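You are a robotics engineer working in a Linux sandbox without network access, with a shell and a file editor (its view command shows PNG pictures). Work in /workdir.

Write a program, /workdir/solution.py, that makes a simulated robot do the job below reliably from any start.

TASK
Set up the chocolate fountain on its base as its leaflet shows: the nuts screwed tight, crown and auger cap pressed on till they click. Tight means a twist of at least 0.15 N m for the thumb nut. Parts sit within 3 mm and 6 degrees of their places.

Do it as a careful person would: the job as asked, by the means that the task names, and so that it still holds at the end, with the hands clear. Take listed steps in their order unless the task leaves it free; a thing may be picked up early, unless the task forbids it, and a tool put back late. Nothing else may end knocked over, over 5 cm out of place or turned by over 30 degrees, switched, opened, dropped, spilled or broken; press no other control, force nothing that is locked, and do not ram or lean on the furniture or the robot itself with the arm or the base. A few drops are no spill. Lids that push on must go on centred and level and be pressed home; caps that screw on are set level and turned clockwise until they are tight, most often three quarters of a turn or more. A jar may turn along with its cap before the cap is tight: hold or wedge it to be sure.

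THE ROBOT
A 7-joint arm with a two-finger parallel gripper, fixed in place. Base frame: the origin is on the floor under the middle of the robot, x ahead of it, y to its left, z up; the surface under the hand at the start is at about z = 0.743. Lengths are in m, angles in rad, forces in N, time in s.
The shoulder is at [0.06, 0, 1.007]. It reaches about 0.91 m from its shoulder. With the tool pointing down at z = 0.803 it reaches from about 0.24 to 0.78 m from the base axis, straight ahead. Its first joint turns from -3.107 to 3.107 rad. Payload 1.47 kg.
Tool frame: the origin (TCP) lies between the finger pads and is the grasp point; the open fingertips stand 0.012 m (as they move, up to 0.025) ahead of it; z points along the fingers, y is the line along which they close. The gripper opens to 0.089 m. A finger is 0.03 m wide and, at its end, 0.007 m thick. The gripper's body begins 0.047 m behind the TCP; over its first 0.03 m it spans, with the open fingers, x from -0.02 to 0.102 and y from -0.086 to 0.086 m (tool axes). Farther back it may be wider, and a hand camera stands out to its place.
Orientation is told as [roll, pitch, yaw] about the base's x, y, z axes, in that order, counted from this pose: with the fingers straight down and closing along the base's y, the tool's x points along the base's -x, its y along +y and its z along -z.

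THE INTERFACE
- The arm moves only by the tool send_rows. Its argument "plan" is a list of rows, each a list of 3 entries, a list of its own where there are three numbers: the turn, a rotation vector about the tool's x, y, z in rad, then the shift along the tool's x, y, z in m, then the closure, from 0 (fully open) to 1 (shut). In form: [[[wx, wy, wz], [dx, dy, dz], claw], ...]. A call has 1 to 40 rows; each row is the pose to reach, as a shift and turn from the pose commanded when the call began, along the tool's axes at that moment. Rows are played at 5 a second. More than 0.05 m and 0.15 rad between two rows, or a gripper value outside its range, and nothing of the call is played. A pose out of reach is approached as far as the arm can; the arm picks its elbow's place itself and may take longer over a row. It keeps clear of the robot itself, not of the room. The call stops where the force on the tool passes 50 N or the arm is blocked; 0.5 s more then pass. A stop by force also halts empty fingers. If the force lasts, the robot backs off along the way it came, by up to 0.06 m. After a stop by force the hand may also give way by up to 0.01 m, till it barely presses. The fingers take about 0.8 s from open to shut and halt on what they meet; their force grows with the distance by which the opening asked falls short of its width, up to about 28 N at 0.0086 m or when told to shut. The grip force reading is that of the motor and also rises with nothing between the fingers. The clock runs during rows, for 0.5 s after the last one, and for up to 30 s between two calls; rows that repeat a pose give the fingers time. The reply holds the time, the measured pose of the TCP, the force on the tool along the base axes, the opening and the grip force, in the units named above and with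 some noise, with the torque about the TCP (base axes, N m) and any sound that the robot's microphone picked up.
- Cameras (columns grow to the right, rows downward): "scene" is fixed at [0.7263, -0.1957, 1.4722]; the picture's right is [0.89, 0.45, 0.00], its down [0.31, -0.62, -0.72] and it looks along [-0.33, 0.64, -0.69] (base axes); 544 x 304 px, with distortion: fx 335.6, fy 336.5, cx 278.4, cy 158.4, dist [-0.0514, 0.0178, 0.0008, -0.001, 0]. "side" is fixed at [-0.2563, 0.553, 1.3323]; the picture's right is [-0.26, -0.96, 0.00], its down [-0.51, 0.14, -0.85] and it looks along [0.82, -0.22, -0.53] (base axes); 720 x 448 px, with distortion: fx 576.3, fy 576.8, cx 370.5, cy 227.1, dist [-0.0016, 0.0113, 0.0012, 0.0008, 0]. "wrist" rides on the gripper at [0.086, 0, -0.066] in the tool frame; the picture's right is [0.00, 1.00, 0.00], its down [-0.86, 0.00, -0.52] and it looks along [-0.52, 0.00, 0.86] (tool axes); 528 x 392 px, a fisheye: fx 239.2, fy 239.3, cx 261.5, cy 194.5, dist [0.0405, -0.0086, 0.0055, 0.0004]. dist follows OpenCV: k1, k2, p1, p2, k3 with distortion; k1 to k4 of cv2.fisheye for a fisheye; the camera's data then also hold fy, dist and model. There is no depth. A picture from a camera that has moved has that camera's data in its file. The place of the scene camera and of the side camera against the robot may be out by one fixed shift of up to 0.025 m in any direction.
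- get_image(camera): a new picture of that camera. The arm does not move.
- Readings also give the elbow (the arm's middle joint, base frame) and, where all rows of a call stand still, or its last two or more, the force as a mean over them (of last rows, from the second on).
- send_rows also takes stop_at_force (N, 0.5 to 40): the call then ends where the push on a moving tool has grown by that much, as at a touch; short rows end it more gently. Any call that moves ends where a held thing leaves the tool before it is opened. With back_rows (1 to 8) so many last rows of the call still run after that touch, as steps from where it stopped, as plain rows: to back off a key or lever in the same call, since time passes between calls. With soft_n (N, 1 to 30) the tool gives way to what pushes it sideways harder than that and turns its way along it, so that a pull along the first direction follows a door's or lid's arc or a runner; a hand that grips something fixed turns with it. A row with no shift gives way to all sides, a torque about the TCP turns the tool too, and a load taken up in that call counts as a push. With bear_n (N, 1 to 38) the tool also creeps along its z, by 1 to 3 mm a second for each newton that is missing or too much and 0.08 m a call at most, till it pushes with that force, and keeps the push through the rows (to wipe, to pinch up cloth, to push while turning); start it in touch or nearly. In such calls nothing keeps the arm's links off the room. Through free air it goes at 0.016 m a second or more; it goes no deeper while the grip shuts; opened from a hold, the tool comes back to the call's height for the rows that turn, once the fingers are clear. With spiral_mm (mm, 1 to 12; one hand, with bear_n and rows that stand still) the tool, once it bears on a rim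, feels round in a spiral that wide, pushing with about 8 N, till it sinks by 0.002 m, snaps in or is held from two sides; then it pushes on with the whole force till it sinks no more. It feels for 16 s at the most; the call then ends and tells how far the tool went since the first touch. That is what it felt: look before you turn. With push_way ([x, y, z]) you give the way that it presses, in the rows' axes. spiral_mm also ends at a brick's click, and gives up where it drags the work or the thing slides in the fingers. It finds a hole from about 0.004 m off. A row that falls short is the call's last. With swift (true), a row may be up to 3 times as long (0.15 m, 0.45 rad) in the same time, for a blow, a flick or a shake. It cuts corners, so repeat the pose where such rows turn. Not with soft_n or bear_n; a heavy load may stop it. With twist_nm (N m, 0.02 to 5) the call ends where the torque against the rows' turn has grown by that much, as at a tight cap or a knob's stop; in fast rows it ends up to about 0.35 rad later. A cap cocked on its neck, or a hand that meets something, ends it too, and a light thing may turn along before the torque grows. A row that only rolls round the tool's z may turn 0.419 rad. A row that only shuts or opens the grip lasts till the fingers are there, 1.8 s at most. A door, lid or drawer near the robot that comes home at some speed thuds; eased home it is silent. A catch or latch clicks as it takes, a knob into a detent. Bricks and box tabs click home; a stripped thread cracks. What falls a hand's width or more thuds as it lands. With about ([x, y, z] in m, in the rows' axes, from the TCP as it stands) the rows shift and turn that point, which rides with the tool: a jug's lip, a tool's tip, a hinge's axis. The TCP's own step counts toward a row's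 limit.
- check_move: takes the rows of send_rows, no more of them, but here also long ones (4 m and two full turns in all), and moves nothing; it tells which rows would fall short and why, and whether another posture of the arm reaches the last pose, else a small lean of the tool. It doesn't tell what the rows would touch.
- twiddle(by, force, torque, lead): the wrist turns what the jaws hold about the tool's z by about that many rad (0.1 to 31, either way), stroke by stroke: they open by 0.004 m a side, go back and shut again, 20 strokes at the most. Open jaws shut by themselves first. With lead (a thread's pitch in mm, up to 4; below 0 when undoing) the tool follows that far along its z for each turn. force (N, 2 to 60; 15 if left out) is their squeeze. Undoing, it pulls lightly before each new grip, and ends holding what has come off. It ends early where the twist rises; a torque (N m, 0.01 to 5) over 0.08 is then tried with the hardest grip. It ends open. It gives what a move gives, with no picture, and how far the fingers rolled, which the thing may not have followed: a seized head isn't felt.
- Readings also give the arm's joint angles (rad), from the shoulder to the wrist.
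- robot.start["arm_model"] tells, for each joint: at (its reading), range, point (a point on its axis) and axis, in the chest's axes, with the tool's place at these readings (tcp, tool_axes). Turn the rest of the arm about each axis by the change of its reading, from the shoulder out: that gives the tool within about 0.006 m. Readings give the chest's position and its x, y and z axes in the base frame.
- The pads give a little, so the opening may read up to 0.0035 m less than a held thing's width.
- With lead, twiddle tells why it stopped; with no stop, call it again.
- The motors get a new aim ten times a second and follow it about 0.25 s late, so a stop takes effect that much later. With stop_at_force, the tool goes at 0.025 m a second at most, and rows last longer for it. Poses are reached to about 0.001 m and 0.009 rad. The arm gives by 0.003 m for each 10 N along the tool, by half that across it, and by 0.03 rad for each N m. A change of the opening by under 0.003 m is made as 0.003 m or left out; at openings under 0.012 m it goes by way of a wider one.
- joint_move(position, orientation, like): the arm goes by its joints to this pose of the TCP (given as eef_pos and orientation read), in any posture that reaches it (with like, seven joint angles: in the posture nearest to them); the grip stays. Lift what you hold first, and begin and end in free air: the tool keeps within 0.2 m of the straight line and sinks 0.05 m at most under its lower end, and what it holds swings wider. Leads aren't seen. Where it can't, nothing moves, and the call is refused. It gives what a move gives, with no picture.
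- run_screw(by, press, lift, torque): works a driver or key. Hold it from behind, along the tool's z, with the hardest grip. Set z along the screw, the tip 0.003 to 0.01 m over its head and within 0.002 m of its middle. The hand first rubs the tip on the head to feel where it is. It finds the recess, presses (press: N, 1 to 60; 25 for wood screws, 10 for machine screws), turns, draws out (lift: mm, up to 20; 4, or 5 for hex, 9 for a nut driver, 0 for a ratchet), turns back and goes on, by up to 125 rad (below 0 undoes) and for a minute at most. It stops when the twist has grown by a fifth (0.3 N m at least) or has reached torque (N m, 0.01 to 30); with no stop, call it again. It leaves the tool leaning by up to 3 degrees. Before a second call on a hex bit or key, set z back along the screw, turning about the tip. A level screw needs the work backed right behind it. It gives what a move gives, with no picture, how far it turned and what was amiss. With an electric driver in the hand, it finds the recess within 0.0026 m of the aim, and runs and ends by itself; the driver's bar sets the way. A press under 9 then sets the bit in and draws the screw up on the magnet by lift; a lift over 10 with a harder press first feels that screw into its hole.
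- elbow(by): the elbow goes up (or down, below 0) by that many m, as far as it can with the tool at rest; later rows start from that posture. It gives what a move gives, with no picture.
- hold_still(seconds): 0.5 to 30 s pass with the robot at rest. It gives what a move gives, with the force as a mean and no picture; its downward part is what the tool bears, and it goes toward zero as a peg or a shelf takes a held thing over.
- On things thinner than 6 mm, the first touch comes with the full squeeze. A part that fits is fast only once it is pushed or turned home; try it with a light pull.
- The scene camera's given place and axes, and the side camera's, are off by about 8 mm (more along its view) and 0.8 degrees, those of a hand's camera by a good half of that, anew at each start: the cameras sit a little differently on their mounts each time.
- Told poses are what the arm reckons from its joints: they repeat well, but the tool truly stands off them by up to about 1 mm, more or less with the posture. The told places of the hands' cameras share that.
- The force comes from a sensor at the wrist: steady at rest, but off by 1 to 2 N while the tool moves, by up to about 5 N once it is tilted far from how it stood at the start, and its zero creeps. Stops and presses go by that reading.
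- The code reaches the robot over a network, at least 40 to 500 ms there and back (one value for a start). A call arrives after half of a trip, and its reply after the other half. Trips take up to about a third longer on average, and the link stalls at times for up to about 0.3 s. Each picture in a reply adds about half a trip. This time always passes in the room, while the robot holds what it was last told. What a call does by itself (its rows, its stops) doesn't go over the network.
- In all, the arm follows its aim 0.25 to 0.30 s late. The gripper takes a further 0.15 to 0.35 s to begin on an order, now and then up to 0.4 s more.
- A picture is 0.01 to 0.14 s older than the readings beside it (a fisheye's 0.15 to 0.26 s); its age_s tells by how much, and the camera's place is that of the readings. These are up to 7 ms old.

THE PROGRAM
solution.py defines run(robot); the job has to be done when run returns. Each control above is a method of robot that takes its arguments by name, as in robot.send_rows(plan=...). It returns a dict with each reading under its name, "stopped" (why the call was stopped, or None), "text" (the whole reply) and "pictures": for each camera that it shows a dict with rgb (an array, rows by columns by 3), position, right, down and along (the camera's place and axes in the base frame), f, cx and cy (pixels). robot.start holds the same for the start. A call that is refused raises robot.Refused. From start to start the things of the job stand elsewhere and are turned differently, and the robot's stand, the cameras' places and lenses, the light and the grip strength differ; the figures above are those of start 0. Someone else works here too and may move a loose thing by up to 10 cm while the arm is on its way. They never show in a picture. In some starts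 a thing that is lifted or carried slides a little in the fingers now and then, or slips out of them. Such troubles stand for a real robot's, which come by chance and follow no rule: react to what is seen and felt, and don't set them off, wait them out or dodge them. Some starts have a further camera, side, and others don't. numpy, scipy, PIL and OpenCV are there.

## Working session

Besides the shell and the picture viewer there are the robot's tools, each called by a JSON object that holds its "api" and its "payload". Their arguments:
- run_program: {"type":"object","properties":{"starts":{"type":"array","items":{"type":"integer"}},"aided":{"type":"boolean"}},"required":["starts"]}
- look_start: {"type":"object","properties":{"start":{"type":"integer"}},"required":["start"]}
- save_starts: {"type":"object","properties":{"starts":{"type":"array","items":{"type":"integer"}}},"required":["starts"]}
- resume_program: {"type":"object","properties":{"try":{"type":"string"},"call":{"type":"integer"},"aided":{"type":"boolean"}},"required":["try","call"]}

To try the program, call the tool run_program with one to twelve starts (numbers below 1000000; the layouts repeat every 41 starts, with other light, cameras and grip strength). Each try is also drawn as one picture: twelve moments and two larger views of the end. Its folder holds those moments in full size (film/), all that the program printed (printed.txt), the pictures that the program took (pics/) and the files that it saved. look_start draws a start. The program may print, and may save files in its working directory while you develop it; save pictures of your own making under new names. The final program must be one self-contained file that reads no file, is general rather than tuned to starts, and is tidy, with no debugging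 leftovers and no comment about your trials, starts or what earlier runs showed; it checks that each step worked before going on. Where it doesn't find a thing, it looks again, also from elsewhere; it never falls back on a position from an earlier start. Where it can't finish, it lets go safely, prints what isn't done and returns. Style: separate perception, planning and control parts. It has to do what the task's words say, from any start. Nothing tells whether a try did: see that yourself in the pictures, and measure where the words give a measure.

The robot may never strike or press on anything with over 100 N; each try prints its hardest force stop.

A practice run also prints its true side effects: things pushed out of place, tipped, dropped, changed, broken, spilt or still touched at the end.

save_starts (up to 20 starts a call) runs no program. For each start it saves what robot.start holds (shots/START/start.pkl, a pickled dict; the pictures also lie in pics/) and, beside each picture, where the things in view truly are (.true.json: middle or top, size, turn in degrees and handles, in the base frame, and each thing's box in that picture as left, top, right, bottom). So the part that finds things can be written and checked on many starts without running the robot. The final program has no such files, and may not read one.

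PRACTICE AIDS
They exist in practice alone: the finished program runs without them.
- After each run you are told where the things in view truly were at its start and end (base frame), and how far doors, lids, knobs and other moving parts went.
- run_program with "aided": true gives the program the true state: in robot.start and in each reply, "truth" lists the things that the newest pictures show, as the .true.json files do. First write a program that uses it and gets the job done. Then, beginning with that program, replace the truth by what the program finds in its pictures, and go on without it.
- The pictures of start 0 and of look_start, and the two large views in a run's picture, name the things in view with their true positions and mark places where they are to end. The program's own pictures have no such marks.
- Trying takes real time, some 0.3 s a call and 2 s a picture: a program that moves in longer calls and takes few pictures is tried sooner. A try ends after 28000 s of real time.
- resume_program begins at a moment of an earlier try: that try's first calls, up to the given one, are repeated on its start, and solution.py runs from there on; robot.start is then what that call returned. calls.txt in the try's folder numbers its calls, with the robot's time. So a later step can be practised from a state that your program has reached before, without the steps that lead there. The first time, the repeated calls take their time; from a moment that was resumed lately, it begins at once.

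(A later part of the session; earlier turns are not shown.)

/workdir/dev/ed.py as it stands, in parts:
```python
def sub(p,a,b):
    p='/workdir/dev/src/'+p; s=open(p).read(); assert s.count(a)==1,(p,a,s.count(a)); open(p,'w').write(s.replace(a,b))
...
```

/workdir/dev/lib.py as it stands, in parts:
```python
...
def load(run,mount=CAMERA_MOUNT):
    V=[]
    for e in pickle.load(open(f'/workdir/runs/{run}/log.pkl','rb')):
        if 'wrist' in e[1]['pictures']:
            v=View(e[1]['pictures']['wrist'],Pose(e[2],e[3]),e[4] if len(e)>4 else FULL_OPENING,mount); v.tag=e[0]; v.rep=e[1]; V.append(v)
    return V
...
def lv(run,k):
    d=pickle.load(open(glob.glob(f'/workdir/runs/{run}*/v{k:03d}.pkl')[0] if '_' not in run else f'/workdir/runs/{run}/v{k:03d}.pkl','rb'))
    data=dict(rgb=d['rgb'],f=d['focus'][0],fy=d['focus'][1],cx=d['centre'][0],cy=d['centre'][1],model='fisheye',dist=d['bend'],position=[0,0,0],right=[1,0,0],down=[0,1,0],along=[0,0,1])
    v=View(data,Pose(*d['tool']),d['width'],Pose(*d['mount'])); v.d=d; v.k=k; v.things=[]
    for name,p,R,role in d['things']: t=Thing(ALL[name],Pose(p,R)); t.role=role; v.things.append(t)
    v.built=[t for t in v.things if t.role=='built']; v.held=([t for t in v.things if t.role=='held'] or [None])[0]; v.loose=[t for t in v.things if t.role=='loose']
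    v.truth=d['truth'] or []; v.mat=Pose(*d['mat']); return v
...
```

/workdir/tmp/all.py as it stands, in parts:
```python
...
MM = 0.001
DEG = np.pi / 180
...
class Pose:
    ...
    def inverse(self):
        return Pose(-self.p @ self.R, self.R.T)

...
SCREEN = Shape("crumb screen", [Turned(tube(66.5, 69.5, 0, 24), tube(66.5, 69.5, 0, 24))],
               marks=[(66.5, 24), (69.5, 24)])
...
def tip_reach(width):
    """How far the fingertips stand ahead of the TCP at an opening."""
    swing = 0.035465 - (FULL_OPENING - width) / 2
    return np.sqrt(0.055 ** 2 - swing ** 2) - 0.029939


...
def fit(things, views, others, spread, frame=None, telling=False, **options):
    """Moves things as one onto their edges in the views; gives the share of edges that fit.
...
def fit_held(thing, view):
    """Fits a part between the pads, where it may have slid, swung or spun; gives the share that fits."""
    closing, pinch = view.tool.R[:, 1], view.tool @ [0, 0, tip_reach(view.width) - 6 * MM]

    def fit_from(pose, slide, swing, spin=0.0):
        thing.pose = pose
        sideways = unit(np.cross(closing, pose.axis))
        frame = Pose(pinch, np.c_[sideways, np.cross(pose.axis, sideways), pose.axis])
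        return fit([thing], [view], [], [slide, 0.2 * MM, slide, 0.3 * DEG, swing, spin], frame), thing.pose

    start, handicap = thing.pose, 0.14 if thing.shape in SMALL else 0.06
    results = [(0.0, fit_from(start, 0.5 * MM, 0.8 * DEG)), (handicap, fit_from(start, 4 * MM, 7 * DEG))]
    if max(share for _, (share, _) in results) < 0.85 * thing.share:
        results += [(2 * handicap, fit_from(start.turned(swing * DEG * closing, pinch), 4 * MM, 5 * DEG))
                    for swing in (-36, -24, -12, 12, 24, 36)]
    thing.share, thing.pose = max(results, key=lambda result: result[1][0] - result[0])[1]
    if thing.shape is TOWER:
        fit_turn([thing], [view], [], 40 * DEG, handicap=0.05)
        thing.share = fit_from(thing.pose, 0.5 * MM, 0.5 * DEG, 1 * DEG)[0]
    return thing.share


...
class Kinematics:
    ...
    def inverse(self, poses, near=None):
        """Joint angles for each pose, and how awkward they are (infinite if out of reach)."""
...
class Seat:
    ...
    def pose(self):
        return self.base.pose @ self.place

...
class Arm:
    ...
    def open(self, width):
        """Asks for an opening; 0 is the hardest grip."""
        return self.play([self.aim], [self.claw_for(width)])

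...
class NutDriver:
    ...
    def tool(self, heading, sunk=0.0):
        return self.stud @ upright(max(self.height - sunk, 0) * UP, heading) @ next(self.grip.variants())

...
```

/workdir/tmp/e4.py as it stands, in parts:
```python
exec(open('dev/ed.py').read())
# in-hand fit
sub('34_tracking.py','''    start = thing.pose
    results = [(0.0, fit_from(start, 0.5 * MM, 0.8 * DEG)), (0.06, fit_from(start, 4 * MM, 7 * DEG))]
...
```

```bash
cd /workdir && cat dev/tail.py | head -120; cat dev/T dev/L | head -40
```

```text
# ---------------------------------------------------------------- development only
import pickle, time, traceback, functools
_L=open('log.txt','w'); _S={'n':0,'t':0,'views':[],'truth':{},'depth':0,'job':None}
np.set_printoptions(suppress=True,linewidth=250,precision=1)
def _log(*a): print(f"{_S['n']:4d} {_S['t']:6.1f}",' '*_S['depth'],*a,file=_L,flush=True)
class _Robot:
    def __init__(s,r): s.r=r; s.start=r.start; s.Refused=r.Refused
    def __getattr__(s,name):
        def call(**k):
            _S['n']+=1
            try: rep=getattr(s.r,name)(**k)
            except s.r.Refused as e: _log('REFUSED',name,e); raise
            _S['t']=rep.get('time_s',_S['t'])
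            if name!='get_image':
                extra=[l for l in rep['text'].split('\n') if l.startswith(('heard','stopped'))]
                _log('.',name[:4],len(k.get('plan',())),{a:b for a,b in k.items() if a in('stop_at_force','twist_nm')} or '',np.array(rep['eef_pos'])*1e3,'F',np.array(rep['wrist_force']),'T%.2f'%rep['torque'][2],'h%.1f'%(rep['orientation'][2]/DEG),'w %.1f g %.0f'%(rep['gripper_width']*1e3,rep['grip_force']),'q',np.array(rep['joint angles']),'e%.2f'%rep['elbow'][2],*[e[:90] for e in extra])
            else: _S['truth']=rep.get('truth')
            return rep
        return call
def _fmt(x):
    if isinstance(x,Thing): return f"<{x.shape.name} {x.pose.p*1e3} t{x.pose.tilt/DEG:.1f}"+(f" y{x.pose.yaw/DEG:.1f}" if x.shape.period else '')+f" s{getattr(x,'share',0):.2f}>"
    if isinstance(x,Seat): return f"seat{x.pose.p*1e3}"
    if isinstance(x,Shape): return x.name
    if isinstance(x,Pose): return f"P{x.p*1e3}h{(heading_of(x.R[:,1])+np.pi/2)/DEG:.0f}/{np.arccos(min(1,abs(x.R[2,2])))/DEG:.0f}"
    if isinstance(x,View): return f"v{x.index}"
    if isinstance(x,(list,tuple)): return '['+' '.join(map(_fmt,x[:15]))+']' if x and not isinstance(x[0],Pose) else '[..]'
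    if isinstance(x,(float,np.floating)): return f"{x:.4f}"
    if isinstance(x,np.ndarray): return str(np.round(x,4).tolist())
    return '' if callable(x) else str(x)
def _wrap(cls,name,after=None):
    f=getattr(cls,name)
    @functools.wraps(f)
    def g(s,*a,**k):
        _log('>',name,*map(_fmt,a)); _S['depth']+=1; t=time.process_time()
        try: r=f(s,*a,**k)
        except Trouble as e:
            if not getattr(e,'told',0): _log('TROUBLE',name,e); e.told=1
            raise
        finally: _S['depth']-=1
        _log('<',name,_fmt(r) if r is not None else '',after(s,*a) if after else '',f'cpu{time.process_time()-t:.0f}')
        return r
    setattr(cls,name,g)
_look=Worker.look
def _look2(s):
    v=_look(s); v.index=len(_S['views']); _S['views'].append(1)
    names={id(x):k for k,x in globals().items() if isinstance(x,Shape)}
    things=[(t.shape.name,t.pose.p,t.pose.R,'built' if t in s.scene.built else 'held' if t is s.held else 'loose') for t in s.scene.things+([s.held] if s.held else [])]
    pickle.dump(dict(rgb=v.rgb,focus=v.focus,centre=v.centre,bend=v.bend,tool=(v.tool.p,v.tool.R),width=v.width,mount=(s.mount.p,s.mount.R),things=things,truth=_S['truth'],call=_S['n'],mat=(s.scene.mat.p,s.scene.mat.R),mat_colour=s.scene.mat_colour),open(f'v{v.index:03d}.pkl','wb'))
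    _log('view',v.index); return v
Worker.look=_look2
def _wrapf(name,after):
    f=globals()[name]
    def g(*a,**k):
        pre=after(*a); r=f(*a,**k); _log('=',name,pre,'->',after(*a),_fmt(r)); return r
    globals()[name]=g
for _n in('refit','fit_held','fit_seated'): _wrapf(_n,lambda t,*a:_fmt(t))
_ig=is_gone
def is_gone(t,*a):
    r=_ig(t,*a)
    if r: _log('= GONE',_fmt(t))
    return r
_wrapf('fit_fountain',lambda b,*a:_fmt(b[0]))
_wrap(Worker,'survey',lambda s,*a:_fmt(s.scene.things)+' mount '+str(np.r_[(CAMERA_MOUNT.inverse()@s.mount).p,rotation_vector((CAMERA_MOUNT.inverse()@s.mount).R)]*1e3))
_wrap(Worker,'lower_to',lambda s,seat,*a:'h %.1f'%(s.height_over(seat)*1e3))
_wrap(NutDriver,'tighten',lambda s,*a:'h%.1f '%(s.height*1e3)+str(np.round(np.array(_S['tw'][1:])-_S['tw'][0],2).tolist()+(_S['tw'].clear() or [])))
_S['tw']=[]; _ta=Arm.twist_about
def _ta2(s,p): r=_ta(s,p); _S['tw'].append(r); return r
Arm.twist_about=_ta2
for _n in('come_down','close_on','put_down','travel','untangle','pick','bring','release','press','sits','refind_fountain','lift_clear'): _wrap(Worker,_n)
for _n in [n for n in vars(Job) if n.startswith(('turn_base','screw_down','recover','feel_','click_on','fallen_','withdraw'))]: _wrap(Job,_n)
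_wrap(Job,'fit_next',lambda s:'DONE '+str(13-len(s.left)))
_run=run
def run(robot):
    try: _run(_Robot(robot))
    except Exception: _log(traceback.format_exc()); print(traceback.format_exc()[-200:])
    print('time',_S['t'],'calls',_S['n'],'views',len(_S['views']))
#!/bin/bash
# T run n start... : n lines before each trouble
r=$1; n=$2; shift; shift
for s in "$@"; do echo "== $s"; grep -vE '^ *[0-9]+ +[0-9.]+ +(\. |view|[<>] (travel|recover|lower_to|lift_clear|refind)|< (bring|release|pick)|> (survey|sits|fit_next))' /workdir/runs/${r}_start$s/log.txt | sed 's/  */ /g; s/ cpu[0-9]*//; s/<[a-z ]*\[[^>]*> -> //; s/ [0-9.]* \([=<>T]\)/ \1/' | grep -B$n TROUBLE | grep -v '^--' | cut -c1-${W:-130}; done 2>&1 | head -${H:-90}
#!/bin/bash
# L run [from to] : log without robot calls ; with from/to: all lines of those call numbers
f=$(ls -d /workdir/runs/$1* | head -1)/log.txt
if [ -z "$2" ]; then grep -vE '^ *[0-9]+ +[0-9.]+ +(\. |view|[<>] travel|< (bring|release|pick))' $f | cut -c1-${W:-200} | sed 's/  */ /g'
else awk -v a=$2 -v b=${3:-99999} '$1>=a && $1<=b' $f | cut -c1-${W:-200} | sed 's/  */ /g'; fi
```

```bash
cd /workdir && W=190 H=70 dev/T 030 9 12 15 | cut -c1-190 | head -80
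```

```text
== 12
 19 < survey [<base [605.5 383.5 815.2] t0.0 y45.6 s0.57> <tower [516.2 591.9 743. ] t2.5 y27.1 s0.59> <crumb screen [297.7 405.6 742.9] t0.1 s0.63> <largest tier [775.9 285.2 743.1] t0.5 s0
 19 > pick <shaft seal [375.6 291.9 743.4] t1.2 s0.79> seat[605.5 383.5 815.2]
 19 > come_down P[376.1 292.2 840.3]h30/1 0.0350
 21 < come_down
 24 = refit <shaft seal [375.8 291.9 743.3] t1.5 s0.86> True
 27 = refit <shaft seal [375.7 291.8 743. ] t1.4 s0.82> True
 29 > close_on <<run_path>.Grip object at 0x7f278e490830>
 31 < close_on True
 34 = fit_held <shaft seal [375.9 291.7 783.1] t1.4 s0.01> 0.0109
 34 TROUBLE pick the shaft seal is not seen square between the fingers
 68 < come_down
 71 = refit <shaft seal [405.9 241. 743.5] t1.5 s0.87> True
 74 = refit <shaft seal [405.7 240.9 743. ] t1.3 s0.82> True
 76 > close_on <<run_path>.Grip object at 0x7f278e490830>
 78 < close_on True
 81 = fit_held <shaft seal [405.5 240.9 782.7] t1.0 s0.53> 0.5278
 81 > bring seat[605.5 383.4 815. ]
 86 = fit_held <shaft seal [605.5 383.4 844.7] t0.1 s0.52> 0.5250
 86 = fit_fountain <base [605.9 383.6 815.4] t0.0 y44.6 s0.57> 0.6411
 147 TROUBLE lower_to the shaft seal does not go down
== 15
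 475 = refit <crumb screen [288.8 367.4 743.2] t0.1 s0.75> True
 477 > close_on <<run_path>.Grip object at 0x7f8cf19483e0>
 478 < close_on True
 481 = fit_held <crumb screen [288.9 368.2 789.3] t0.7 s0.69> 0.6913
 481 > bring seat[562.2 382.9 816.1]
 486 = fit_held <crumb screen [ 562.9 382.7 1002.1] t0.3 s0.64> 0.6374
 486 = fit_fountain <base [562.7 382.6 816.4] t0.0 y49.4 s0.59> 0.6323
 492 = fit_held <crumb screen [562.5 383. 846.5] t0.3 s0.48> 0.4785
 492 = fit_fountain <base [562. 383.1 817.3] t0.0 y49.1 s0.59> 0.6180
 531 TROUBLE lower_to the crumb screen does not go down
```

```bash
cd /workdir && W=170 dev/L 030_start12 29 36 | cut -c1-170| head -20; echo; W=150 dev/L 030_start12 86 112 | cut -c1-150 | head -40; echo;  W=150 dev/L 030_start15 492 505 | cut -c1-150 | head -24
```

```text
 29 73.9 . send 8 {'stop_at_force': 4.0} [376.1 291.6 769.4] F [-0.1 0. 0.2] T-0.01 h-149.7 w 35.5 g 0 q [ 0.8 0.3 -0. 2.4 0. 0.5 0.2] e1.28
 29 73.9 > close_on <<run_path>.Grip object at 0x7f278e490830>
 30 75.3 . send 1 [376.2 291.5 769.4] F [0. 0.1 0.2] T-0.01 h-149.7 w 18.3 g 0 q [ 0.8 0.3 -0. 2.4 0. 0.5 0.2] e1.28
 31 78.9 . hold 0 [376.1 291.5 769.4] F [0. 0.1 0.1] T0.00 h-149.7 w 18.3 g 0 q [ 0.8 0.3 -0. 2.4 0. 0.5 0.2] e1.28
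 31 78.9 < close_on True cpu0
 32 81.0 . send 7 [376.2 291.8 809.7] F [ 0. -0.1 -0.2] T-0.01 h-149.7 w 18.3 g 0 q [ 0.8 0.1 -0. 2.4 0. 0.7 0.2] e1.29
 33 82.1 . hold 0 [376.1 291.7 809.5] F [ 0. -0.1 -0.2] T-0.01 h-149.7 w 18.3 g 0 q [ 0.8 0.1 -0. 2.4 0. 0.7 0.2] e1.29
 34 82.1 view 8
 34 82.1 = fit_held <shaft seal [375.9 291.7 783.1] t1.4 s0.82> -> <shaft seal [375.9 291.7 783.1] t1.4 s0.01> 0.0109
 34 82.1 TROUBLE pick the shaft seal is not seen square between the fingers
 34 82.1 > recover
 35 84.1 . hold 0 [376.1 291.7 809.5] F [ 0. -0.1 -0.1] T-0.01 h-149.7 w 18.3 g 0 q [ 0.8 0.1 -0. 2.4 0. 0.7 0.2] e1.29
 35 84.1 > lift_clear
 36 86.0 . send 6 [376. 291.6 876.6] F [ 0.1 -0.1 -0.3] T-0.01 h-149.7 w 18.3 g 0 q [ 0.8 0. -0. 2.3 0. 0.8 0.2] e1.30
 36 86.0 < lift_clear cpu0

 86 205.4 view 20
 86 205.4 = fit_held <shaft seal [605.6 383.5 844.9] t0.2 s0.53> -> <shaft seal [605.5 383.4 844.7] t0.1 s0.52> 0.5250
 86 205.4 = fit_fountain <base [605.5 383.4 815. ] t0.0 y44.7 s0.57> -> <base [605.9 383.6 815.4] t0.0 y44.6 s0.57> 0.6411
 87 207.0 . send 3 [605.8 383.6 873.4] F [ 0. -0.2 0. ] T-0.01 h-165.3 w 19.1 g 2 q [ 0.9 0.8 -0.5 1.1 0.4 1.2 0.2] e1.17
 87 207.0 < bring cpu0
 87 207.0 > lower_to seat[605.9 383.6 815.4] -0.0020 0.0150 [0.0]
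 88 208.9 . send 13 {'stop_at_force': 4.0} [606.8 384.5 861.7] F [ 1.7 0.6 -0.7] T0.00 h-165.3 w 20.3 g 4 q [ 0.9 0.9 -0.5 1.2 0.4 1.2 0.2]
 89 210.0 . send 2 [606.5 383.2 866. ] F [-0.1 0.1 -0.1] T-0.01 h-165.3 w 20.3 g 4 q [ 0.9 0.9 -0.5 1.2 0.4 1.2 0.2] e1.16
 90 211.3 . send 3 [607.6 384. 866.7] F [-0.3 -0.1 -0.2] T-0.01 h-165.3 w 20.3 g 5 q [ 0.9 0.9 -0.5 1.1 0.4 1.2 0.2] e1.16
 91 212.7 . send 11 {'stop_at_force': 4.0} [607.2 383.9 860.5] F [ 0.3 0.4 -2.6] T-0.01 h-165.3 w 20.3 g 4 q [ 0.9 0.9 -0.5 1.2 0.4 1.2 0.2
 92 213.8 . send 2 [607.3 383.9 865.7] F [ 0.1 -0.1 -0.1] T-0.01 h-165.3 w 20.3 g 4 q [ 0.9 0.9 -0.5 1.1 0.4 1.2 0.2] e1.16
 93 215.1 . send 3 [605.5 384.5 867.5] F [ 0. -0.2 -0.1] T-0.01 h-165.3 w 20.3 g 4 q [ 0.9 0.8 -0.5 1.2 0.4 1.2 0.2] e1.16
 94 216.4 . send 3 [605.3 384.5 866.3] F [ 0. -0.2 -0.1] T0.00 h-165.3 w 20.3 g 4 q [ 0.9 0.8 -0.5 1.2 0.4 1.2 0.2] e1.17
 95 218.0 . send 11 {'stop_at_force': 4.0} [605.9 384.5 859.3] F [1.1 0.5 0.2] T0.00 h-165.3 w 20.3 g 5 q [ 0.9 0.9 -0.5 1.2 0.4 1.2 0.2] e1
 96 219.1 . send 2 [605.6 384.5 859.4] F [ 3.4 1.3 -3.7] T0.00 h-165.3 w 20.3 g 4 q [ 0.9 0.9 -0.5 1.2 0.4 1.2 0.2] e1.16
 97 220.3 . send 3 [605.5 384.3 859.5] F [ 2.9 3.1 -0.5] T0.00 h-165.2 w 20.3 g 4 q [ 0.9 0.8 -0.5 1.2 0.4 1.2 0.2] e1.17
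 98 221.6 . send 3 [605.7 384.1 859.5] F [ 1.5 3. -0.2] T0.00 h-165.6 w 20.3 g 5 q [ 0.9 0.9 -0.5 1.2 0.4 1.2 0.2] e1.17
 99 222.9 . send 3 [605.7 384.2 859.5] F [ 2.8 4.6 -0.9] T0.01 h-165.3 w 20.3 g 5 q [ 0.9 0.9 -0.5 1.2 0.4 1.2 0.2] e1.16
 100 224.2 . send 3 [605.7 383.8 859.6] F [ 3.7 5.7 -1. ] T0.01 h-165.3 w 20.3 g 5 q [ 0.9 0.8 -0.5 1.2 0.4 1.2 0.2] e1.17
 101 225.4 . send 9 {'stop_at_force': 4.0} [605.7 383.5 859.4] F [0.3 0.1 0.3] T0.00 h-165.3 w 20.3 g 5 q [ 0.9 0.8 -0.5 1.2 0.4 1.2 0.2] e1.
 102 226.5 . send 2 [605.7 383.5 859.4] F [ 1.7 1. -5.5] T-0.02 h-165.2 w 20.3 g 4 q [ 0.9 0.8 -0.5 1.2 0.4 1.2 0.2] e1.17
 103 227.8 . send 3 [605.8 383.7 859.4] F [-2.1 -2.4 -2.3] T0.01 h-165.3 w 20.3 g 5 q [ 0.9 0.9 -0.5 1.2 0.4 1.2 0.2] e1.16
 104 229.0 . send 3 [605.8 383.8 859.4] F [-3.5 -4. -1.8] T0.00 h-165.3 w 20.3 g 5 q [ 0.9 0.9 -0.5 1.2 0.4 1.2 0.2] e1.16
 105 230.3 . send 3 [606.9 385.2 860.1] F [-1.8 -2.4 -1.9] T0.00 h-165.3 w 20.3 g 4 q [ 0.9 0.9 -0.5 1.2 0.4 1.2 0.2] e1.16
 106 231.5 . send 9 {'stop_at_force': 4.0} [607.5 385.3 862.1] F [-1.8 -2.5 0.6] T-0.01 h-165.3 w 20.3 g 4 q [ 0.9 0.9 -0.5 1.1 0.4 1.2 0.2]
 107 233.4 . send 2 [607.7 386.3 863.5] F [-0.5 -1. 1.5] T-0.01 h-165.3 w 20.3 g 5 q [ 0.9 0.9 -0.5 1.1 0.4 1.2 0.2] e1.16
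 108 234.7 . send 3 [606.5 384.9 861.1] F [ 1.5 -0.7 1.2] T-0.02 h-165.3 w 20.3 g 4 q [ 0.9 0.9 -0.5 1.2 0.4 1.2 0.2] e1.16
 109 236.0 . send 3 [604.9 384.4 861.3] F [ 5.3 2.1 -2.6] T0.01 h-165.2 w 20.3 g 4 q [ 0.9 0.8 -0.5 1.2 0.4 1.2 0.2] e1.17
 110 237.2 . send 3 [604.5 383.3 863.8] F [ 3. 1.1 -1.5] T0.00 h-165.7 w 20.3 g 4 q [ 0.9 0.8 -0.5 1.2 0.4 1.2 0.2] e1.17
 111 238.8 . send 10 {'stop_at_force': 4.0} [604.8 383.8 860. ] F [ 1.4 0.2 -0.3] T-0.01 h-165.7 w 20.3 g 4 q [ 0.9 0.9 -0.5 1.2 0.4 1.2 0.2
 112 239.9 . send 2 [604.7 383.7 860. ] F [ 3.9 2.6 -4.5] T-0.01 h-165.6 w 20.3 g 4 q [ 0.9 0.8 -0.5 1.2 0.4 1.2 0.2] e1.17

 492 1173.4 view 56
 492 1173.4 = fit_held <crumb screen [562.7 382.8 846.3] t0.2 s0.64> -> <crumb screen [562.5 383. 846.5] t0.3 s0.48> 0.4785
 492 1173.4 = fit_fountain <base [562.6 382.5 816.6] t0.0 y49.4 s0.59> -> <base [562. 383.1 817.3] t0.0 y49.1 s0.59> 0.6180
 493 1175.5 . send 3 [500.2 354.4 884.2] F [-0.9 1.5 -0.4] T-0.04 h120.3 w 2.6 g 25 q [ 1.1 0.7 -0.2 1.5 -0.6 1.4 2.2] e1.20
 493 1175.5 < bring cpu1
 493 1175.5 > lower_to seat[561.9 383.1 817.4] -0.0020 0.0060 [0.0]
 494 1178.4 . send 13 {'stop_at_force': 4.0} [500.4 354.6 860. ] F [-1. 1.2 0.4] T-0.01 h120.3 w 2.6 g 25 q [ 1.1 0.7 -0.2 1.5 -0.6 1.4 2.2]
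 495 1179.6 . send 2 [500.3 354.3 862.8] F [-1.1 1.6 -0.7] T-0.01 h120.3 w 2.6 g 25 q [ 1.1 0.7 -0.2 1.5 -0.6 1.4 2.2] e1.20
 496 1180.9 . send 3 [501.2 354.1 862.7] F [-1. 1.6 -0.6] T-0.03 h120.3 w 2.6 g 25 q [ 1.1 0.7 -0.2 1.5 -0.6 1.4 2.2] e1.20
 497 1182.4 . send 6 {'stop_at_force': 4.0} [501.1 354.3 860.1] F [-1.2 1.2 0.4] T0.00 h120.3 w 3.3 g 25 q [ 1.1 0.7 -0.2 1.5 -0.6 1.4 2.2] e
 498 1183.5 . send 2 [501.4 354.3 862.9] F [-1.2 1.6 -0.6] T-0.01 h120.3 w 3.3 g 25 q [ 1.1 0.7 -0.2 1.5 -0.6 1.4 2.2] e1.20
 499 1184.8 . send 3 [499.6 355.6 862.6] F [-0.9 1.7 -0.7] T-0.04 h120.3 w 3.3 g 25 q [ 1.1 0.7 -0.2 1.5 -0.6 1.4 2.2] e1.20
 500 1186.3 . send 6 {'stop_at_force': 4.0} [500.1 355.6 860. ] F [-0.9 1.3 0.4] T-0.05 h120.3 w 3.3 g 24 q [ 1.1 0.7 -0.2 1.5 -0.6 1.4 2.2] 
 501 1187.4 . send 2 [499.9 355.6 862.8] F [-1. 1.4 -0.5] T-0.02 h120.3 w 3.3 g 25 q [ 1.1 0.7 -0.2 1.5 -0.6 1.4 2.2] e1.20
 502 1188.8 . send 3 [499.3 353.5 862.7] F [-0.7 1.4 -0.5] T-0.04 h120.3 w 3.3 g 24 q [ 1.1 0.7 -0.2 1.5 -0.6 1.4 2.2] e1.20
 503 1190.2 . send 6 {'stop_at_force': 4.0} [499.6 353.9 859.9] F [-0.8 1.3 0.1] T-0.03 h120.3 w 3.3 g 25 q [ 1.1 0.7 -0.2 1.5 -0.6 1.4 2.2] 
 504 1191.3 . send 2 [499.4 353.5 862.8] F [-1. 1.6 -0.8] T-0.03 h120.3 w 3.3 g 25 q [ 1.1 0.7 -0.2 1.5 -0.6 1.4 2.2] e1.20
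 505 1192.6 . send 3 [500.9 355.3 862.5] F [-0.9 1.6 -0.6] T-0.02 h120.3 w 3.3 g 25 q [ 1.1 0.7 -0.2 1.5 -0.6 1.4 2.2] e1.20
```

```bash
cd /workdir && W=200 dev/L 030_start15 | awk '$1>=440 && $1<=640' | cut -c1-175 | head -50; dev/L 030_start15 | grep '< survey' | sed 's/.*mount/mount/' | head; W=170 dev/L 030_start12 | awk '$1>=147 && $1<=200' | cut -c1-150 | head -30
```

```text
 446 1074.7 < tighten True h0.1 [0.2, 0.19, 0.16, 0.13, 0.22, 0.28, 0.33] cpu0
 449 1078.9 < screw_down cpu0
 449 1078.9 > sits <thumb nut [545.3 391.7 819.5] t0.0 s0.38> seat[545.7 392.3 819.3]
 451 1080.1 = fit_fountain <base [547.5 343.4 815.3] t0.0 y92.1 s0.59> -> <base [546.5 343.9 815.3] t0.0 y93.2 s0.59> 0.4604
 451 1080.1 = fit_seated <thumb nut [545.3 391.7 819.5] t0.0 s0.38> -> <thumb nut [543.6 392.4 819. ] t1.6 s0.40> 0.4004
 451 1080.1 < sits True cpu0
 451 1080.1 < fit_next DONE 6 cpu6
 451 1080.1 > fit_next
 451 1080.1 > turn_base_back
 451 1080.1 > turn_base -0.8660 [0.5689, 0.3609, 0.8157]
 460 1104.6 > refind_fountain
 468 1120.6 = fit_fountain <base [568.6 363. 815.3] t0.0 y39.2 s0.59> -> <base [562.2 382.9 816.1] t0.0 y49.5 s0.59> 0.6368
 468 1120.6 = fit_fountain <base [562. 382.8 815.3] t0.0 y39.2 s0.59> -> <base [562.2 382.9 816.1] t0.0 y49.5 s0.59> 0.6362
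 468 1120.6 < refind_fountain cpu3
 468 1120.6 < turn_base cpu4
 468 1120.6 < turn_base_back cpu4
 468 1120.6 > pick <crumb screen [289.2 367.6 743.2] t0.2 s0.71> seat[562.2 382.9 816.1]
 468 1120.6 > come_down P[240.5 319.5 855.2]h-40/45 0.0160
 468 1120.6 < come_down cpu0
 472 1134.3 = refit <crumb screen [289.2 367.6 743.2] t0.2 s0.71> -> <crumb screen [288.9 367.3 743.2] t0.3 s0.77> True
 475 1138.3 = refit <crumb screen [288.9 367.3 743.2] t0.3 s0.77> -> <crumb screen [288.8 367.4 743.2] t0.1 s0.75> True
 477 1143.2 > close_on <<run_path>.Grip object at 0x7f8cf19483e0>
 478 1144.7 < close_on True cpu0
 481 1148.0 = fit_held <crumb screen [289.5 367.3 783.7] t0.1 s0.75> -> <crumb screen [288.9 368.2 789.3] t0.7 s0.69> 0.6913
 481 1148.0 > bring seat[562.2 382.9 816.1]
 483 1154.2 > lower_to seat[562.2 382.9 816.1] 0.1860
 483 1154.2 < lower_to h 186.3 cpu0
 486 1156.8 = fit_held <crumb screen [ 563.1 382.5 1002.1] t0.1 s0.69> -> <crumb screen [ 562.9 382.7 1002.1] t0.3 s0.64> 0.6374
 486 1156.8 = fit_fountain <base [562.2 382.9 816.1] t0.0 y49.5 s0.59> -> <base [562.7 382.6 816.4] t0.0 y49.4 s0.59> 0.6323
 487 1158.6 > lower_to seat[562.6 382.5 816.6] 0.0300
 489 1170.9 < lower_to h 29.7 cpu0
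 492 1173.4 = fit_held <crumb screen [562.7 382.8 846.3] t0.2 s0.64> -> <crumb screen [562.5 383. 846.5] t0.3 s0.48> 0.4785
 492 1173.4 = fit_fountain <base [562.6 382.5 816.6] t0.0 y49.4 s0.59> -> <base [562. 383.1 817.3] t0.0 y49.1 s0.59> 0.6180
 493 1175.5 > lower_to seat[561.9 383.1 817.4] -0.0020 0.0060 [0.0]
 531 1226.8 TROUBLE lower_to the crumb screen does not go down
 531 1226.8 > recover
 532 1228.4 > lift_clear
 533 1231.8 < lift_clear cpu0
 535 1232.9 = fit_held <crumb screen [562.4 381.6 997.6] t0.3 s0.48> -> <crumb screen [563. 381. 994.9] t0.5 s0.77> 0.7696
 535 1232.9 > refind_fountain
 542 1246.7 = fit_fountain <base [561.9 383.1 817.4] t0.0 y49.4 s0.59> -> <base [562.3 382.7 816.2] t0.0 y49.5 s0.59> 0.6335
 542 1246.7 = fit_fountain <base [562.3 382.5 817.4] t0.0 y49.4 s0.59> -> <base [562.3 382.7 816.2] t0.0 y49.5 s0.59> 0.6337
 542 1246.7 < refind_fountain cpu3
 542 1246.7 < recover cpu3
 542 1246.7 > fit_next
 542 1246.7 > bring seat[562.3 382.7 816.2]
 545 1254.8 > lower_to seat[562.3 382.7 816.2] 0.1860
 545 1254.8 < lower_to h 186.5 cpu0
 548 1257.3 = fit_held <crumb screen [ 562.4 382.9 1002.2] t0.1 s0.77> -> <crumb screen [ 562. 383. 1003.4] t0.9 s0.70> 0.6988
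 548 1257.3 = fit_fountain <base [562.3 382.7 816.2] t0.0 y49.5 s0.59> -> <base [562.5 382.6 816.1] t0.0 y49.9 s0.59> 0.5264
 37 92.8 < survey [<base [568.9 362.2 815.6] t0.0 y43.1 s0.59> <tower [450.4 498.6 743.8] t0.3 y34.7 s0.65> <crumb screen [289.2 367.6 743.2] t0.2 s0.71> <smallest tier [500.1 195.9 743.1] t0.5 
 147 285.1 TROUBLE lower_to the shaft seal does not go down
 147 285.1 > recover
 148 286.7 > lift_clear
 149 288.0 < lift_clear cpu0
 151 289.1 = fit_held <shaft seal [608.3 382.4 850.7] t0.3 s0.52> -> <shaft seal [605.8 381.8 850.4] t16.0 s0.67> 0.6731
 151 289.1 > refind_fountain
 158 302.3 = fit_fountain <base [605.9 383.6 815.4] t0.0 y44.7 s0.57> -> <base [605.6 383.6 814.8] t0.0 y45.3 s0.57> 0.5837
 158 302.3 = fit_fountain <base [605.6 383.7 815.4] t0.0 y44.7 s0.57> -> <base [605.6 383.7 814.9] t0.0 y43.7 s0.57> 0.5897
 158 302.3 < refind_fountain cpu3
 158 302.3 > put_down
 161 317.8 > release 0.0400
 163 320.6 < put_down cpu0
 163 320.6 < recover cpu4
 163 320.6 > fit_next
 163 320.6 > pick <shaft seal [404.6 494.6 746.2] t0.3 s0.67> seat[605.6 383.7 814.9]
 163 320.6 > come_down P[404.7 494.7 843. ]h60/0 0.0350
 165 331.5 < come_down cpu0
 168 334.6 = refit <shaft seal [404.6 494.6 746.2] t0.3 s0.67> -> <shaft seal [404.6 496.7 745.4] t1.1 s0.78> True
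 171 338.3 = refit <shaft seal [404.6 496.7 745.4] t1.1 s0.78> -> <shaft seal [404.4 496.2 744.1] t1.1 s0.73> True
 173 343.0 > close_on <<run_path>.Grip object at 0x7f278e490830>
 175 347.9 < close_on True cpu0
 178 351.1 = fit_held <shaft seal [403.9 496.4 783.8] t1.2 s0.73> -> <shaft seal [404. 496.2 783.6] t1.0 s0.47> 0.4650
 178 351.1 > bring seat[605.6 383.7 814.9]
 179 354.6 > lower_to seat[605.6 383.7 814.9] 0.0300
 179 354.6 < lower_to h 30.4 cpu0
 182 357.0 = fit_held <shaft seal [605. 383.2 845.4] t0.2 s0.47> -> <shaft seal [604.9 383.1 845.3] t0.1 s0.56> 0.5575
 182 357.0 = fit_fountain <base [605.6 383.7 814.9] t0.0 y43.7 s0.57> -> <base [605.9 383.8 815.4] t0.0 y44.6 s0.57> 0.5236
 183 358.6 > lower_to seat[605.8 383.8 815.5] -0.0020 0.0150 [0.0]
 184 361.2 < lower_to h 8.6 cpu0
 184 361.2 > release
```

```bash
cd /workdir && cat > tmp/slips.py <<'E'
import glob,re
for f in sorted(glob.glob('runs/02[678]_start*/log.txt')+glob.glob('runs/030_start*/log.txt')):
    L=open(f).read().split('\n'); part=None; z0=None; tp=None; n=0
    for i,l in enumerate(L):
        m=re.search(r'> pick <([a-z ]+) \[',l)
        if m: part=m.group(1); z0=None; n+=1
        m=re.match(r'\s*(\d+)\s+([\d.]+)\s+\. (\w+) (\d+).*?\[\s*([-\d. ]+)\] F',l)
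        if m:
            p=[float(x) for x in m.group(5).split()]
            if 'held thing' in l or 'thud' in l:
                print(f[5:-8],n,part,'call',m.group(1),'dt %.1f'%(float(m.group(2))-tp) if tp else None,'dz %.0f'%(p[2]-z0[2]) if z0 else None,'dxy %.0f'%((p[0]-z0[0])**2+(p[1]-z0[1])**2)**.5 if z0 else None, 'thud' if 'thud' in l else '')
            last=p; lt=float(m.group(2))
        if '< close_on' in l: z0=last; tp=lt
E
python3 tmp/slips.py | head -50
```

```text
026_start0 13 auger cap call 698 None None None 
026_start1 1 shaft seal call 65 None None None 
026_start1 13 auger cap call 702 None None None 
026_start2 15 auger cap call 741 None None None 
026_start3 16 auger cap call 723 None None None 
026_start4 1 shaft seal call 28 None None None 
026_start4 15 auger cap call 666 None None None 
026_start5 13 auger cap call 682 None None None 
026_start7 19 auger cap call 848 None None None 
026_start8 14 auger cap call 645 None None None 
027_start10 13 auger cap call 746 None None None 
027_start11 14 auger cap call 763 None None None 
027_start11 14 auger cap call 800 None None None 
027_start12 10 large tier call 578 None None None thud
027_start13 13 auger cap call 597 None None None 
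027_start14 2 shaft seal call 111 None None None 
027_start14 2 shaft seal call 112 None None None 
027_start16 15 auger cap call 963 None None None 
027_start20 15 auger cap call 654 None None None 
027_start21 13 auger cap call 651 None None None 
027_start24 13 auger cap call 801 None None None 
027_start7 15 auger cap call 661 None None None 
027_start7 15 auger cap call 683 None None None 
027_start9 13 auger cap call 609 None None None 
028_start12 9 large tier call 584 None None None thud
028_start14 1 shaft seal call 53 None None None 
028_start15 8 largest tier call 467 None None None 
028_start18 1 shaft seal call 30 None None None 
028_start18 2 shaft seal call 93 None None None 
028_start18 15 auger cap call 815 None None None 
028_start22 14 large tier call 835 None None None thud
028_start28 8 largest tier call 426 None None None 
030_start12 2 shaft seal call 77 dt 112.1 None None 
030_start18 1 shaft seal call 29 None None None 
030_start18 13 auger cap call 655 dt 48.7 dz 243 dxy 272 
030_start20 4 thumb nut call 149 dt 7.9 dz 336 dxy 51 thud
030_start22 8 crumb screen call 516 dt 1.5 dz 31 dxy 0 
030_start27 4 thumb nut call 143 dt 5.9 dz 121 dxy 38 thud
030_start28 12 crown call 527 dt 2.3 dz 40 dxy 1 
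030_start29 1 shaft seal call 35 None None None 
030_start29 7 crumb screen call 489 dt 5.1 dz 178 dxy 1 
030_start29 8 crumb screen call 518 dt 1.7 dz 39 dxy 0 
030_start29 11 large tier call 616 dt 5.7 dz 226 dxy 1 thud
```

```bash
cd /workdir && cat > tmp/slides.py <<'E'
import glob,re,numpy as np
for f in sorted(glob.glob('runs/02[78]_start*/log.txt')+glob.glob('runs/030_start*/log.txt')):
    out=[]
    for l in open(f):
        m=re.search(r'^\s*(\d+).*= fit_held <([a-z ]+) \[([-\d. ]+)\] t([\d.]+).*?s([\d.]+)> -> <[a-z ]+ \[([-\d. ]+)\] t([\d.]+).*?s([\d.]+)>',l)
        if m:
            a=np.array(m.group(3).split(),float); b=np.array(m.group(6).split(),float)
            if abs(b[2]-a[2])>3 or abs(float(m.group(7))-float(m.group(4)))>5: out.append(f"{m.group(2).split()[-1]}@{m.group(1)}:{b[2]-a[2]:+.0f}/t{float(m.group(7)):.0f}")
    if out: print(f[5:-8],*out)
E
python3 tmp/slides.py | cut -c1-220 | head -50
```

```text
027_start11 nut@353:-6/t32
027_start14 seal@82:-2/t6 seal@154:+0/t8 nut@461:+3/t8
027_start16 seal@31:-3/t7 cap@923:+3/t4
027_start20 nut@316:-0/t50
027_start21 tier@504:-4/t1
027_start7 seal@35:-3/t5
027_start9 screen@394:+4/t2
028_start12 seal@37:-4/t4 screen@515:+6/t1
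028_start15 screen@436:+4/t1
028_start28 crown@563:-3/t1
030_start12 seal@151:-0/t16
030_start15 screen@481:+6/t1
030_start20 screen@498:+3/t1
030_start22 screen@550:+3/t2
030_start29 tier@590:-6/t0
```

```bash
cd /workdir && cat > tmp/scr.py <<'E'
import glob,pickle,numpy as np,re
np.set_printoptions(suppress=True,precision=1)
for d in sorted(glob.glob('runs/030_start*')):
    L=open(d+'/log.txt').read().split('\n'); out=[]
    for i,l in enumerate(L):
        m=re.search(r'^\s*(\d+).*= fit_held <crumb screen \[([-\d. ]+)\] t([\d.]+).*?s([\d.]+)> -> <[a-z ]+ \[([-\d. ]+)\] t([\d.]+).*?s([\d.]+)>',l)
        if m:
            k=int(re.search(r'view (\d+)',L[i-1]).group(1)); v=pickle.load(open(f'{d}/v{k:03d}.pkl','rb'))
            t=[x for x in v['truth'] if 'screen' in x['name']] if v['truth'] else []
            a=np.array(m.group(2).split(),float); b=np.array(m.group(5).split(),float)
            if t:
                c=np.array(t[0].get('middle'))*1e3
                out.append(f"v{k} pre{a[2]+12-c[2]:+.1f} post{b[2]+12-c[2]:+.1f} s{m.group(7)}")
    print(d[-7:],' | '.join(out[:4]))
E
python3 tmp/scr.py | cut -c1-200
```

```text
Traceback (most recent call last):
  File "/workdir/tmp/scr.py", line 12, in <module>
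    c=np.array(t[0].get('middle'))*1e3
      ~~~~~~~~~~~~~~~~~~~~~~~~~~~~^~~~
TypeError: unsupported operand type(s) for *: 'NoneType' and 'float'
```

```bash
cd /workdir && python3 -c "
import pickle
v=pickle.load(open('runs/030_start15/v054.pkl','rb'))
print([x for x in v['truth'] if 'screen' in x['name']], [x['name'] for x in v['truth']])" | cut -c1-900; cat dev/lib.py | head -50 | cut -c1-220
```

```text
[{'name': 'crumb screen', 'centre': [0.29, 0.367, 0.799], 'size': [0.139, 0.139, 0.024], 'yaw': -41.0, 'tilt': 3, 'foot_top_z': [0.783, 0.815]}] ['fountain base', 'shaft seal', 'fountain auger', 'fountain tower', 'crumb screen', 'largest tier', 'large tier', 'small tier', 'smallest tier', 'thumb nut', 'thumb nut', 'thumb nut', 'fountain crown', 'auger cap']
import pickle,glob,time,json,sys,os
_src=''.join(open(f).read() for f in sorted(glob.glob('/workdir/dev/src/*.py')))
open('/workdir/tmp/all.py','w').write(_src)
exec(compile(_src,'/workdir/tmp/all.py','exec'))
np.set_printoptions(suppress=True,linewidth=220,precision=2)
SHAPES={'fountain base':BASE,'shaft seal':SEAL,'fountain auger':AUGER,'fountain tower':TOWER,'crumb screen':SCREEN,'thumb nut':NUT,'fountain crown':CROWN,'auger cap':CAP,**{t.name:t for t in TIERS}}
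def true_thing(t):
    s=SHAPES.get(t['name'])
    if s is None: return None
    c=np.array(t['centre']); y=t['yaw']*DEG; z=t['foot_top_z'][0] if t['tilt']<2 else c[2]-s.top/2
    if s is BASE: z+=0.072
    if s in(BASE,TOWER): y+=np.pi/2
    if s is TOWER: c=c-0.0113*direction(y)
    th=Thing(s,upright([c[0],c[1],z],y)); th.tilt=t['tilt']; return th
def start_truth(n):
    T={}
    for f in glob.glob(f'/workdir/shots/{n}/pics/*.true.json'):
        for t in json.load(open(f))['things']: T[(t['name'],tuple(t['centre']))]=t
    return [x for x in map(true_thing,T.values()) if x]
def load(run,mount=CAMERA_MOUNT):
    V=[]
    for e in pickle.load(open(f'/workdir/runs/{run}/log.pkl','rb')):
        if 'wrist' in e[1]['pictures']:
            v=View(e[1]['pictures']['wrist'],Pose(e[2],e[3]),e[4] if len(e)>4 else FULL_OPENING,mount); v.tag=e[0]; v.rep=e[1]; V.append(v)
    return V
def mount_of(x): return nudged(CAMERA_MOUNT,np.array(x)*1e-3)
def mount_x(m): d=CAMERA_MOUNT.inverse()@m; return np.r_[d.p,rotation_vector(d.R)]*1e3
def overlay(v,things,others=(),scale=4,half=None,size=None,plain=False,text=''):
    P=np.concatenate([t.edges(v.camera.p)[0] for t in things]); seen=v.sees(P,list(things)+list(others)); uv=v.pixels(P)
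    lo,hi=uv.min(0),uv.max(0); c=(lo+hi)/2; half=half or (hi-lo).max()/2+6
    if size: scale=size/(2*half)
    n=int(round(2*half*scale)); M=np.array([[scale,0,-(c[0]-half)*scale],[0,scale,-(c[1]-half)*scale]])
    im=cv2.warpAffine(v.rgb[...,::-1],M,(n,n),flags=cv2.INTER_CUBIC)
    if not plain:
        for u in uv[seen]: cv2.circle(im,tuple(int(a) for a in (M@[*u,1])*16),13,(0,255,0),-1,cv2.LINE_AA,4)
    cv2.putText(im,text,(3,14),0,.45,(0,255,255)); return im
def sheet(ims,cols,name='a'):
    ims=list(ims); ims+=[ims[0]*0]*(-len(ims)%cols)
    cv2.imwrite(f'/workdir/tmp/{name}.png',np.vstack([np.hstack(ims[i:i+cols]) for i in range(0,len(ims),cols)]))
ALL={s.name:s for s in [BASE,SEAL,AUGER,TOWER,NUT,SCREEN,CROWN,CAP]+TIERS}
def lv(run,k):
    d=pickle.load(open(glob.glob(f'/workdir/runs/{run}*/v{k:03d}.pkl')[0] if '_' not in run else f'/workdir/runs/{run}/v{k:03d}.pkl','rb'))
    data=dict(rgb=d['rgb'],f=d['focus'][0],fy=d['focus'][1],cx=d['centre'][0],cy=d['centre'][1],model='fisheye',dist=d['bend'],position=[0,0,0],right=[1,0,0],down=[0,1,0],along=[0,0,1])
    v=View(data,Pose(*d['tool']),d['width'],Pose(*d['mount'])); v.d=d; v.k=k; v.things=[]
    for name,p,R,role in d['things']: t=Thing(ALL[name],Pose(p,R)); t.role=role; v.things.append(t)
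    v.built=[t for t in v.things if t.role=='built']; v.held=([t for t in v.things if t.role=='held'] or [None])[0]; v.loose=[t for t in v.things if t.role=='loose']
    v.truth=d['truth'] or []; v.mat=Pose(*d['mat']); return v
def nviews(run): return len(glob.glob(f'/workdir/runs/{run}/v*.pkl'))
def full(v,things=None,scale=1.0,plain=False):
    things=v.things if things is None else things
```

```bash
cd /workdir && sed -i "s/t\[0\].get('middle')/t[0]['centre']/; s/s{m.group(7)}\")/t{t[0]['tilt']}\/{m.group(6)} s{m.group(7)}\")/" tmp/scr.py && python3 tmp/scr.py | cut -c1-200
```

```text
start11 v55 pre+0.4 post+0.0 t0/0.5 s0.72 | v56 pre+0.3 post-0.1 t1/0.1 s0.82 | v57 pre-0.2 post-0.3 t1/0.2 s0.54
start12 v63 pre+0.1 post-0.9 t0/1.0 s0.81 | v64 pre-0.3 post-0.5 t1/0.6 s0.85 | v65 pre-0.9 post-0.9 t1/0.3 s0.57
start15 v54 pre-3.3 post+2.3 t3/0.7 s0.69 | v55 pre+4.1 post+4.1 t4/0.3 s0.64 | v56 pre+4.3 post+4.5 t3/0.3 s0.48 | v57 pre+4.6 post+1.9 t2/0.5 s0.77
start16 v49 pre+0.5 post-0.6 t1/0.8 s0.83 | v50 pre-1.2 post-1.3 t0/0.4 s0.84 | v51 pre-1.7 post-1.6 t0/0.4 s0.54
start18 v42 pre-0.7 post+1.5 t1/0.9 s0.86 | v43 pre+1.0 post+0.8 t0/0.4 s0.84 | v44 pre+1.3 post+1.1 t1/0.4 s0.57
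start20 v63 pre-1.9 post+1.2 t2/1.3 s0.84 | v64 pre+1.2 post+1.6 t1/0.3 s0.85 | v65 pre+0.9 post+1.0 t1/0.4 s0.60
start22 v57 pre-2.3 post+0.9 t2/1.7 s0.77 | v58 pre-0.3 post+0.6 t2/0.6 s0.82 | v59 pre+1.1 post+1.2 t1/0.3 s0.57
start23 v43 pre-1.5 post+0.4 t1/0.9 s0.75 | v44 pre+0.7 post+0.5 t0/0.1 s0.76 | v45 pre+0.2 post+0.2 t0/0.2 s0.78 | v46 pre+0.6 post+0.4 t0/0.2 s0.54
start24 v45 pre-1.8 post+0.8 t2/1.4 s0.87 | v46 pre+0.8 post+0.8 t1/0.2 s0.84 | v47 pre+0.2 post+0.1 t1/0.4 s0.61
start27 v68 pre-2.4 post-0.4 t2/1.0 s0.78 | v69 pre+0.2 post+0.1 t1/0.5 s0.79 | v70 pre-0.5 post-0.6 t1/0.2 s0.55
start28 v40 pre+1.6 post+0.4 t1/1.0 s0.82 | v41 pre+0.4 post-0.3 t1/0.5 s0.87 | v42 pre-0.1 post-0.2 t1/0.2 s0.86 | v43 pre+0.1 post+0.0 t1/0.0 s0.62
start29 v44 pre+0.2 post+0.5 t0/0.3 s0.88 | v59 pre-0.1 post-0.1 t0/0.7 s0.79 | v60 pre+1.3 post-0.3 t2/2.7 s0.83 | v61 pre+0.4 post+0.3 t0/0.2 s0.85
```

```bash
cd /workdir && python3 - <<'E'
exec(open('dev/ed.py').read())
sub('34_tracking',"""        return fit([thing], [view], [], [slide, 0.2 * MM, slide, 0.3 * DEG, swing, spin], frame), thing.pose
""","""        return fit([thing], [view], [], [slide, 0.2 * MM, slide, rock, swing, spin], frame), thing.pose
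""")
sub('34_tracking',"""    closing, pinch = view.tool.R[:, 1], view.tool @ [0, 0, tip_reach(view.width) - 6 * MM]
""","""    closing, pinch = view.tool.R[:, 1], view.tool @ [0, 0, tip_reach(view.width) - 6 * MM]
    rock = (1.5 if thing.shape is SCREEN else 0.3) * DEG  # a thin wall can stand askew between the pads
""")
E
cat dev/ed.py | head -20
cat > tmp/scr2.py <<'E'
exec(open('/workdir/dev/lib.py').read())
import re
for d in sorted(glob.glob('runs/030_start*')):
    L=open(d+'/log.txt').read().split('\n'); out=[]; inh=None
    for i,l in enumerate(L):
        if '> pick' in l: inh=None
        m=re.search(r'= fit_held <crumb screen',l)
        if m:
            k=int(re.search(r'view (\d+)',L[i-1]).group(1)); v=lv(d[5:],k)
            t=[x for x in v.truth if 'screen' in x['name']]
            if inh is not None: v.held.pose=v.tool@inh; v.held.share=sh
            else: v.held.share=0.78
            sh=fit_held(v.held,v); inh=v.tool.inverse()@v.held.pose
            if t:
                c=np.array(t[0]['centre']); e=(v.held.middle-c)*1e3
                out.append(f"v{k} {e[0]:+.1f} {e[1]:+.1f} {e[2]:+.1f} t{t[0]['tilt']}/{v.held.pose.tilt/DEG:.1f} s{sh:.2f}")
    print(d[-7:],' | '.join(out[:4]))
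E
python3 tmp/scr2.py | cut -c1-200
```

```text
def sub(p,a,b):
    p='/workdir/dev/src/'+p; s=open(p).read(); assert s.count(a)==1,(p,a,s.count(a)); open(p,'w').write(s.replace(a,b))
def between(p,a,b,new):
    p='/workdir/dev/src/'+p; s=open(p).read(); i=s.index(a); j=s.index(b,i) if b else len(s); open(p,'w').write(s[:i]+new+s[j:])
start11 v55 +0.5 +0.5 +0.0 t0/0.5 s0.72 | v56 +0.3 +0.5 -0.1 t1/0.1 s0.82 | v57 +0.7 -0.0 -0.3 t1/0.2 s0.54
start12 v63 +0.7 +0.5 -0.9 t0/1.0 s0.81 | v64 +0.3 +0.5 -0.5 t1/0.6 s0.85 | v65 +0.8 -0.0 -0.9 t1/0.3 s0.57
start15 v54 -1.3 +1.1 +2.3 t3/0.7 s0.69 | v55 -1.1 +1.7 +4.1 t4/0.3 s0.64 | v56 -1.4 +1.9 +4.5 t3/0.3 s0.48 | v57 -1.1 +1.0 +1.9 t2/0.5 s0.77
start16 v49 -0.6 -0.6 -0.6 t1/0.8 s0.83 | v50 -0.2 +0.6 -1.3 t0/0.4 s0.84 | v51 -0.5 -0.1 -1.6 t0/0.4 s0.54
start18 v42 -1.3 +1.2 +1.5 t1/0.9 s0.86 | v43 -0.8 +1.6 +0.8 t0/0.4 s0.84 | v44 -0.6 +1.1 +1.1 t1/0.4 s0.57
start20 v63 +0.1 +0.0 +1.2 t2/1.3 s0.84 | v64 -0.1 -0.5 +1.6 t1/0.3 s0.85 | v65 +0.3 -0.5 +1.0 t1/0.4 s0.60
start22 v57 -0.1 +0.5 +0.9 t2/1.7 s0.77 | v58 +0.1 +0.2 +0.6 t2/0.6 s0.82 | v59 -0.1 +0.2 +1.2 t1/0.3 s0.57
start23 v43 -0.2 +0.5 +0.4 t1/0.9 s0.75 | v44 +0.3 +0.5 +0.5 t0/0.1 s0.76 | v45 -0.4 +0.9 +0.2 t0/0.2 s0.78 | v46 -0.2 +0.4 +0.4 t0/0.2 s0.54
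start24 v45 -0.4 +0.5 +0.8 t2/1.4 s0.87 | v46 -0.3 +0.3 +0.8 t1/0.2 s0.84 | v47 -0.3 -0.1 +0.0 t1/0.4 s0.61
start27 v68 +0.6 +0.7 -0.4 t2/1.0 s0.78 | v69 +0.9 -0.3 +0.1 t1/0.5 s0.79 | v70 +1.3 -0.2 -0.6 t1/0.2 s0.55
start28 v40 -0.3 -0.4 +0.4 t1/1.0 s0.82 | v41 -1.2 -0.9 -0.3 t1/0.5 s0.87 | v42 -0.6 -0.6 -0.2 t1/0.2 s0.86 | v43 -1.0 -0.4 -0.0 t1/0.0 s0.62
start29 v44 +0.4 +0.8 +0.5 t0/0.3 s0.88 | v59 -0.8 -0.3 -0.1 t0/0.7 s0.79 | v60 -0.4 -0.1 -0.3 t2/2.7 s0.83 | v61 +0.0 -0.2 +0.3 t0/0.2 s0.85Traceback (most recent call last):
  File "<stdin>", line 2, in <module>
  File "<string>", line 2, in sub
FileNotFoundError: [Errno 2] No such file or directory: '/workdir/dev/src/34_tracking'
```

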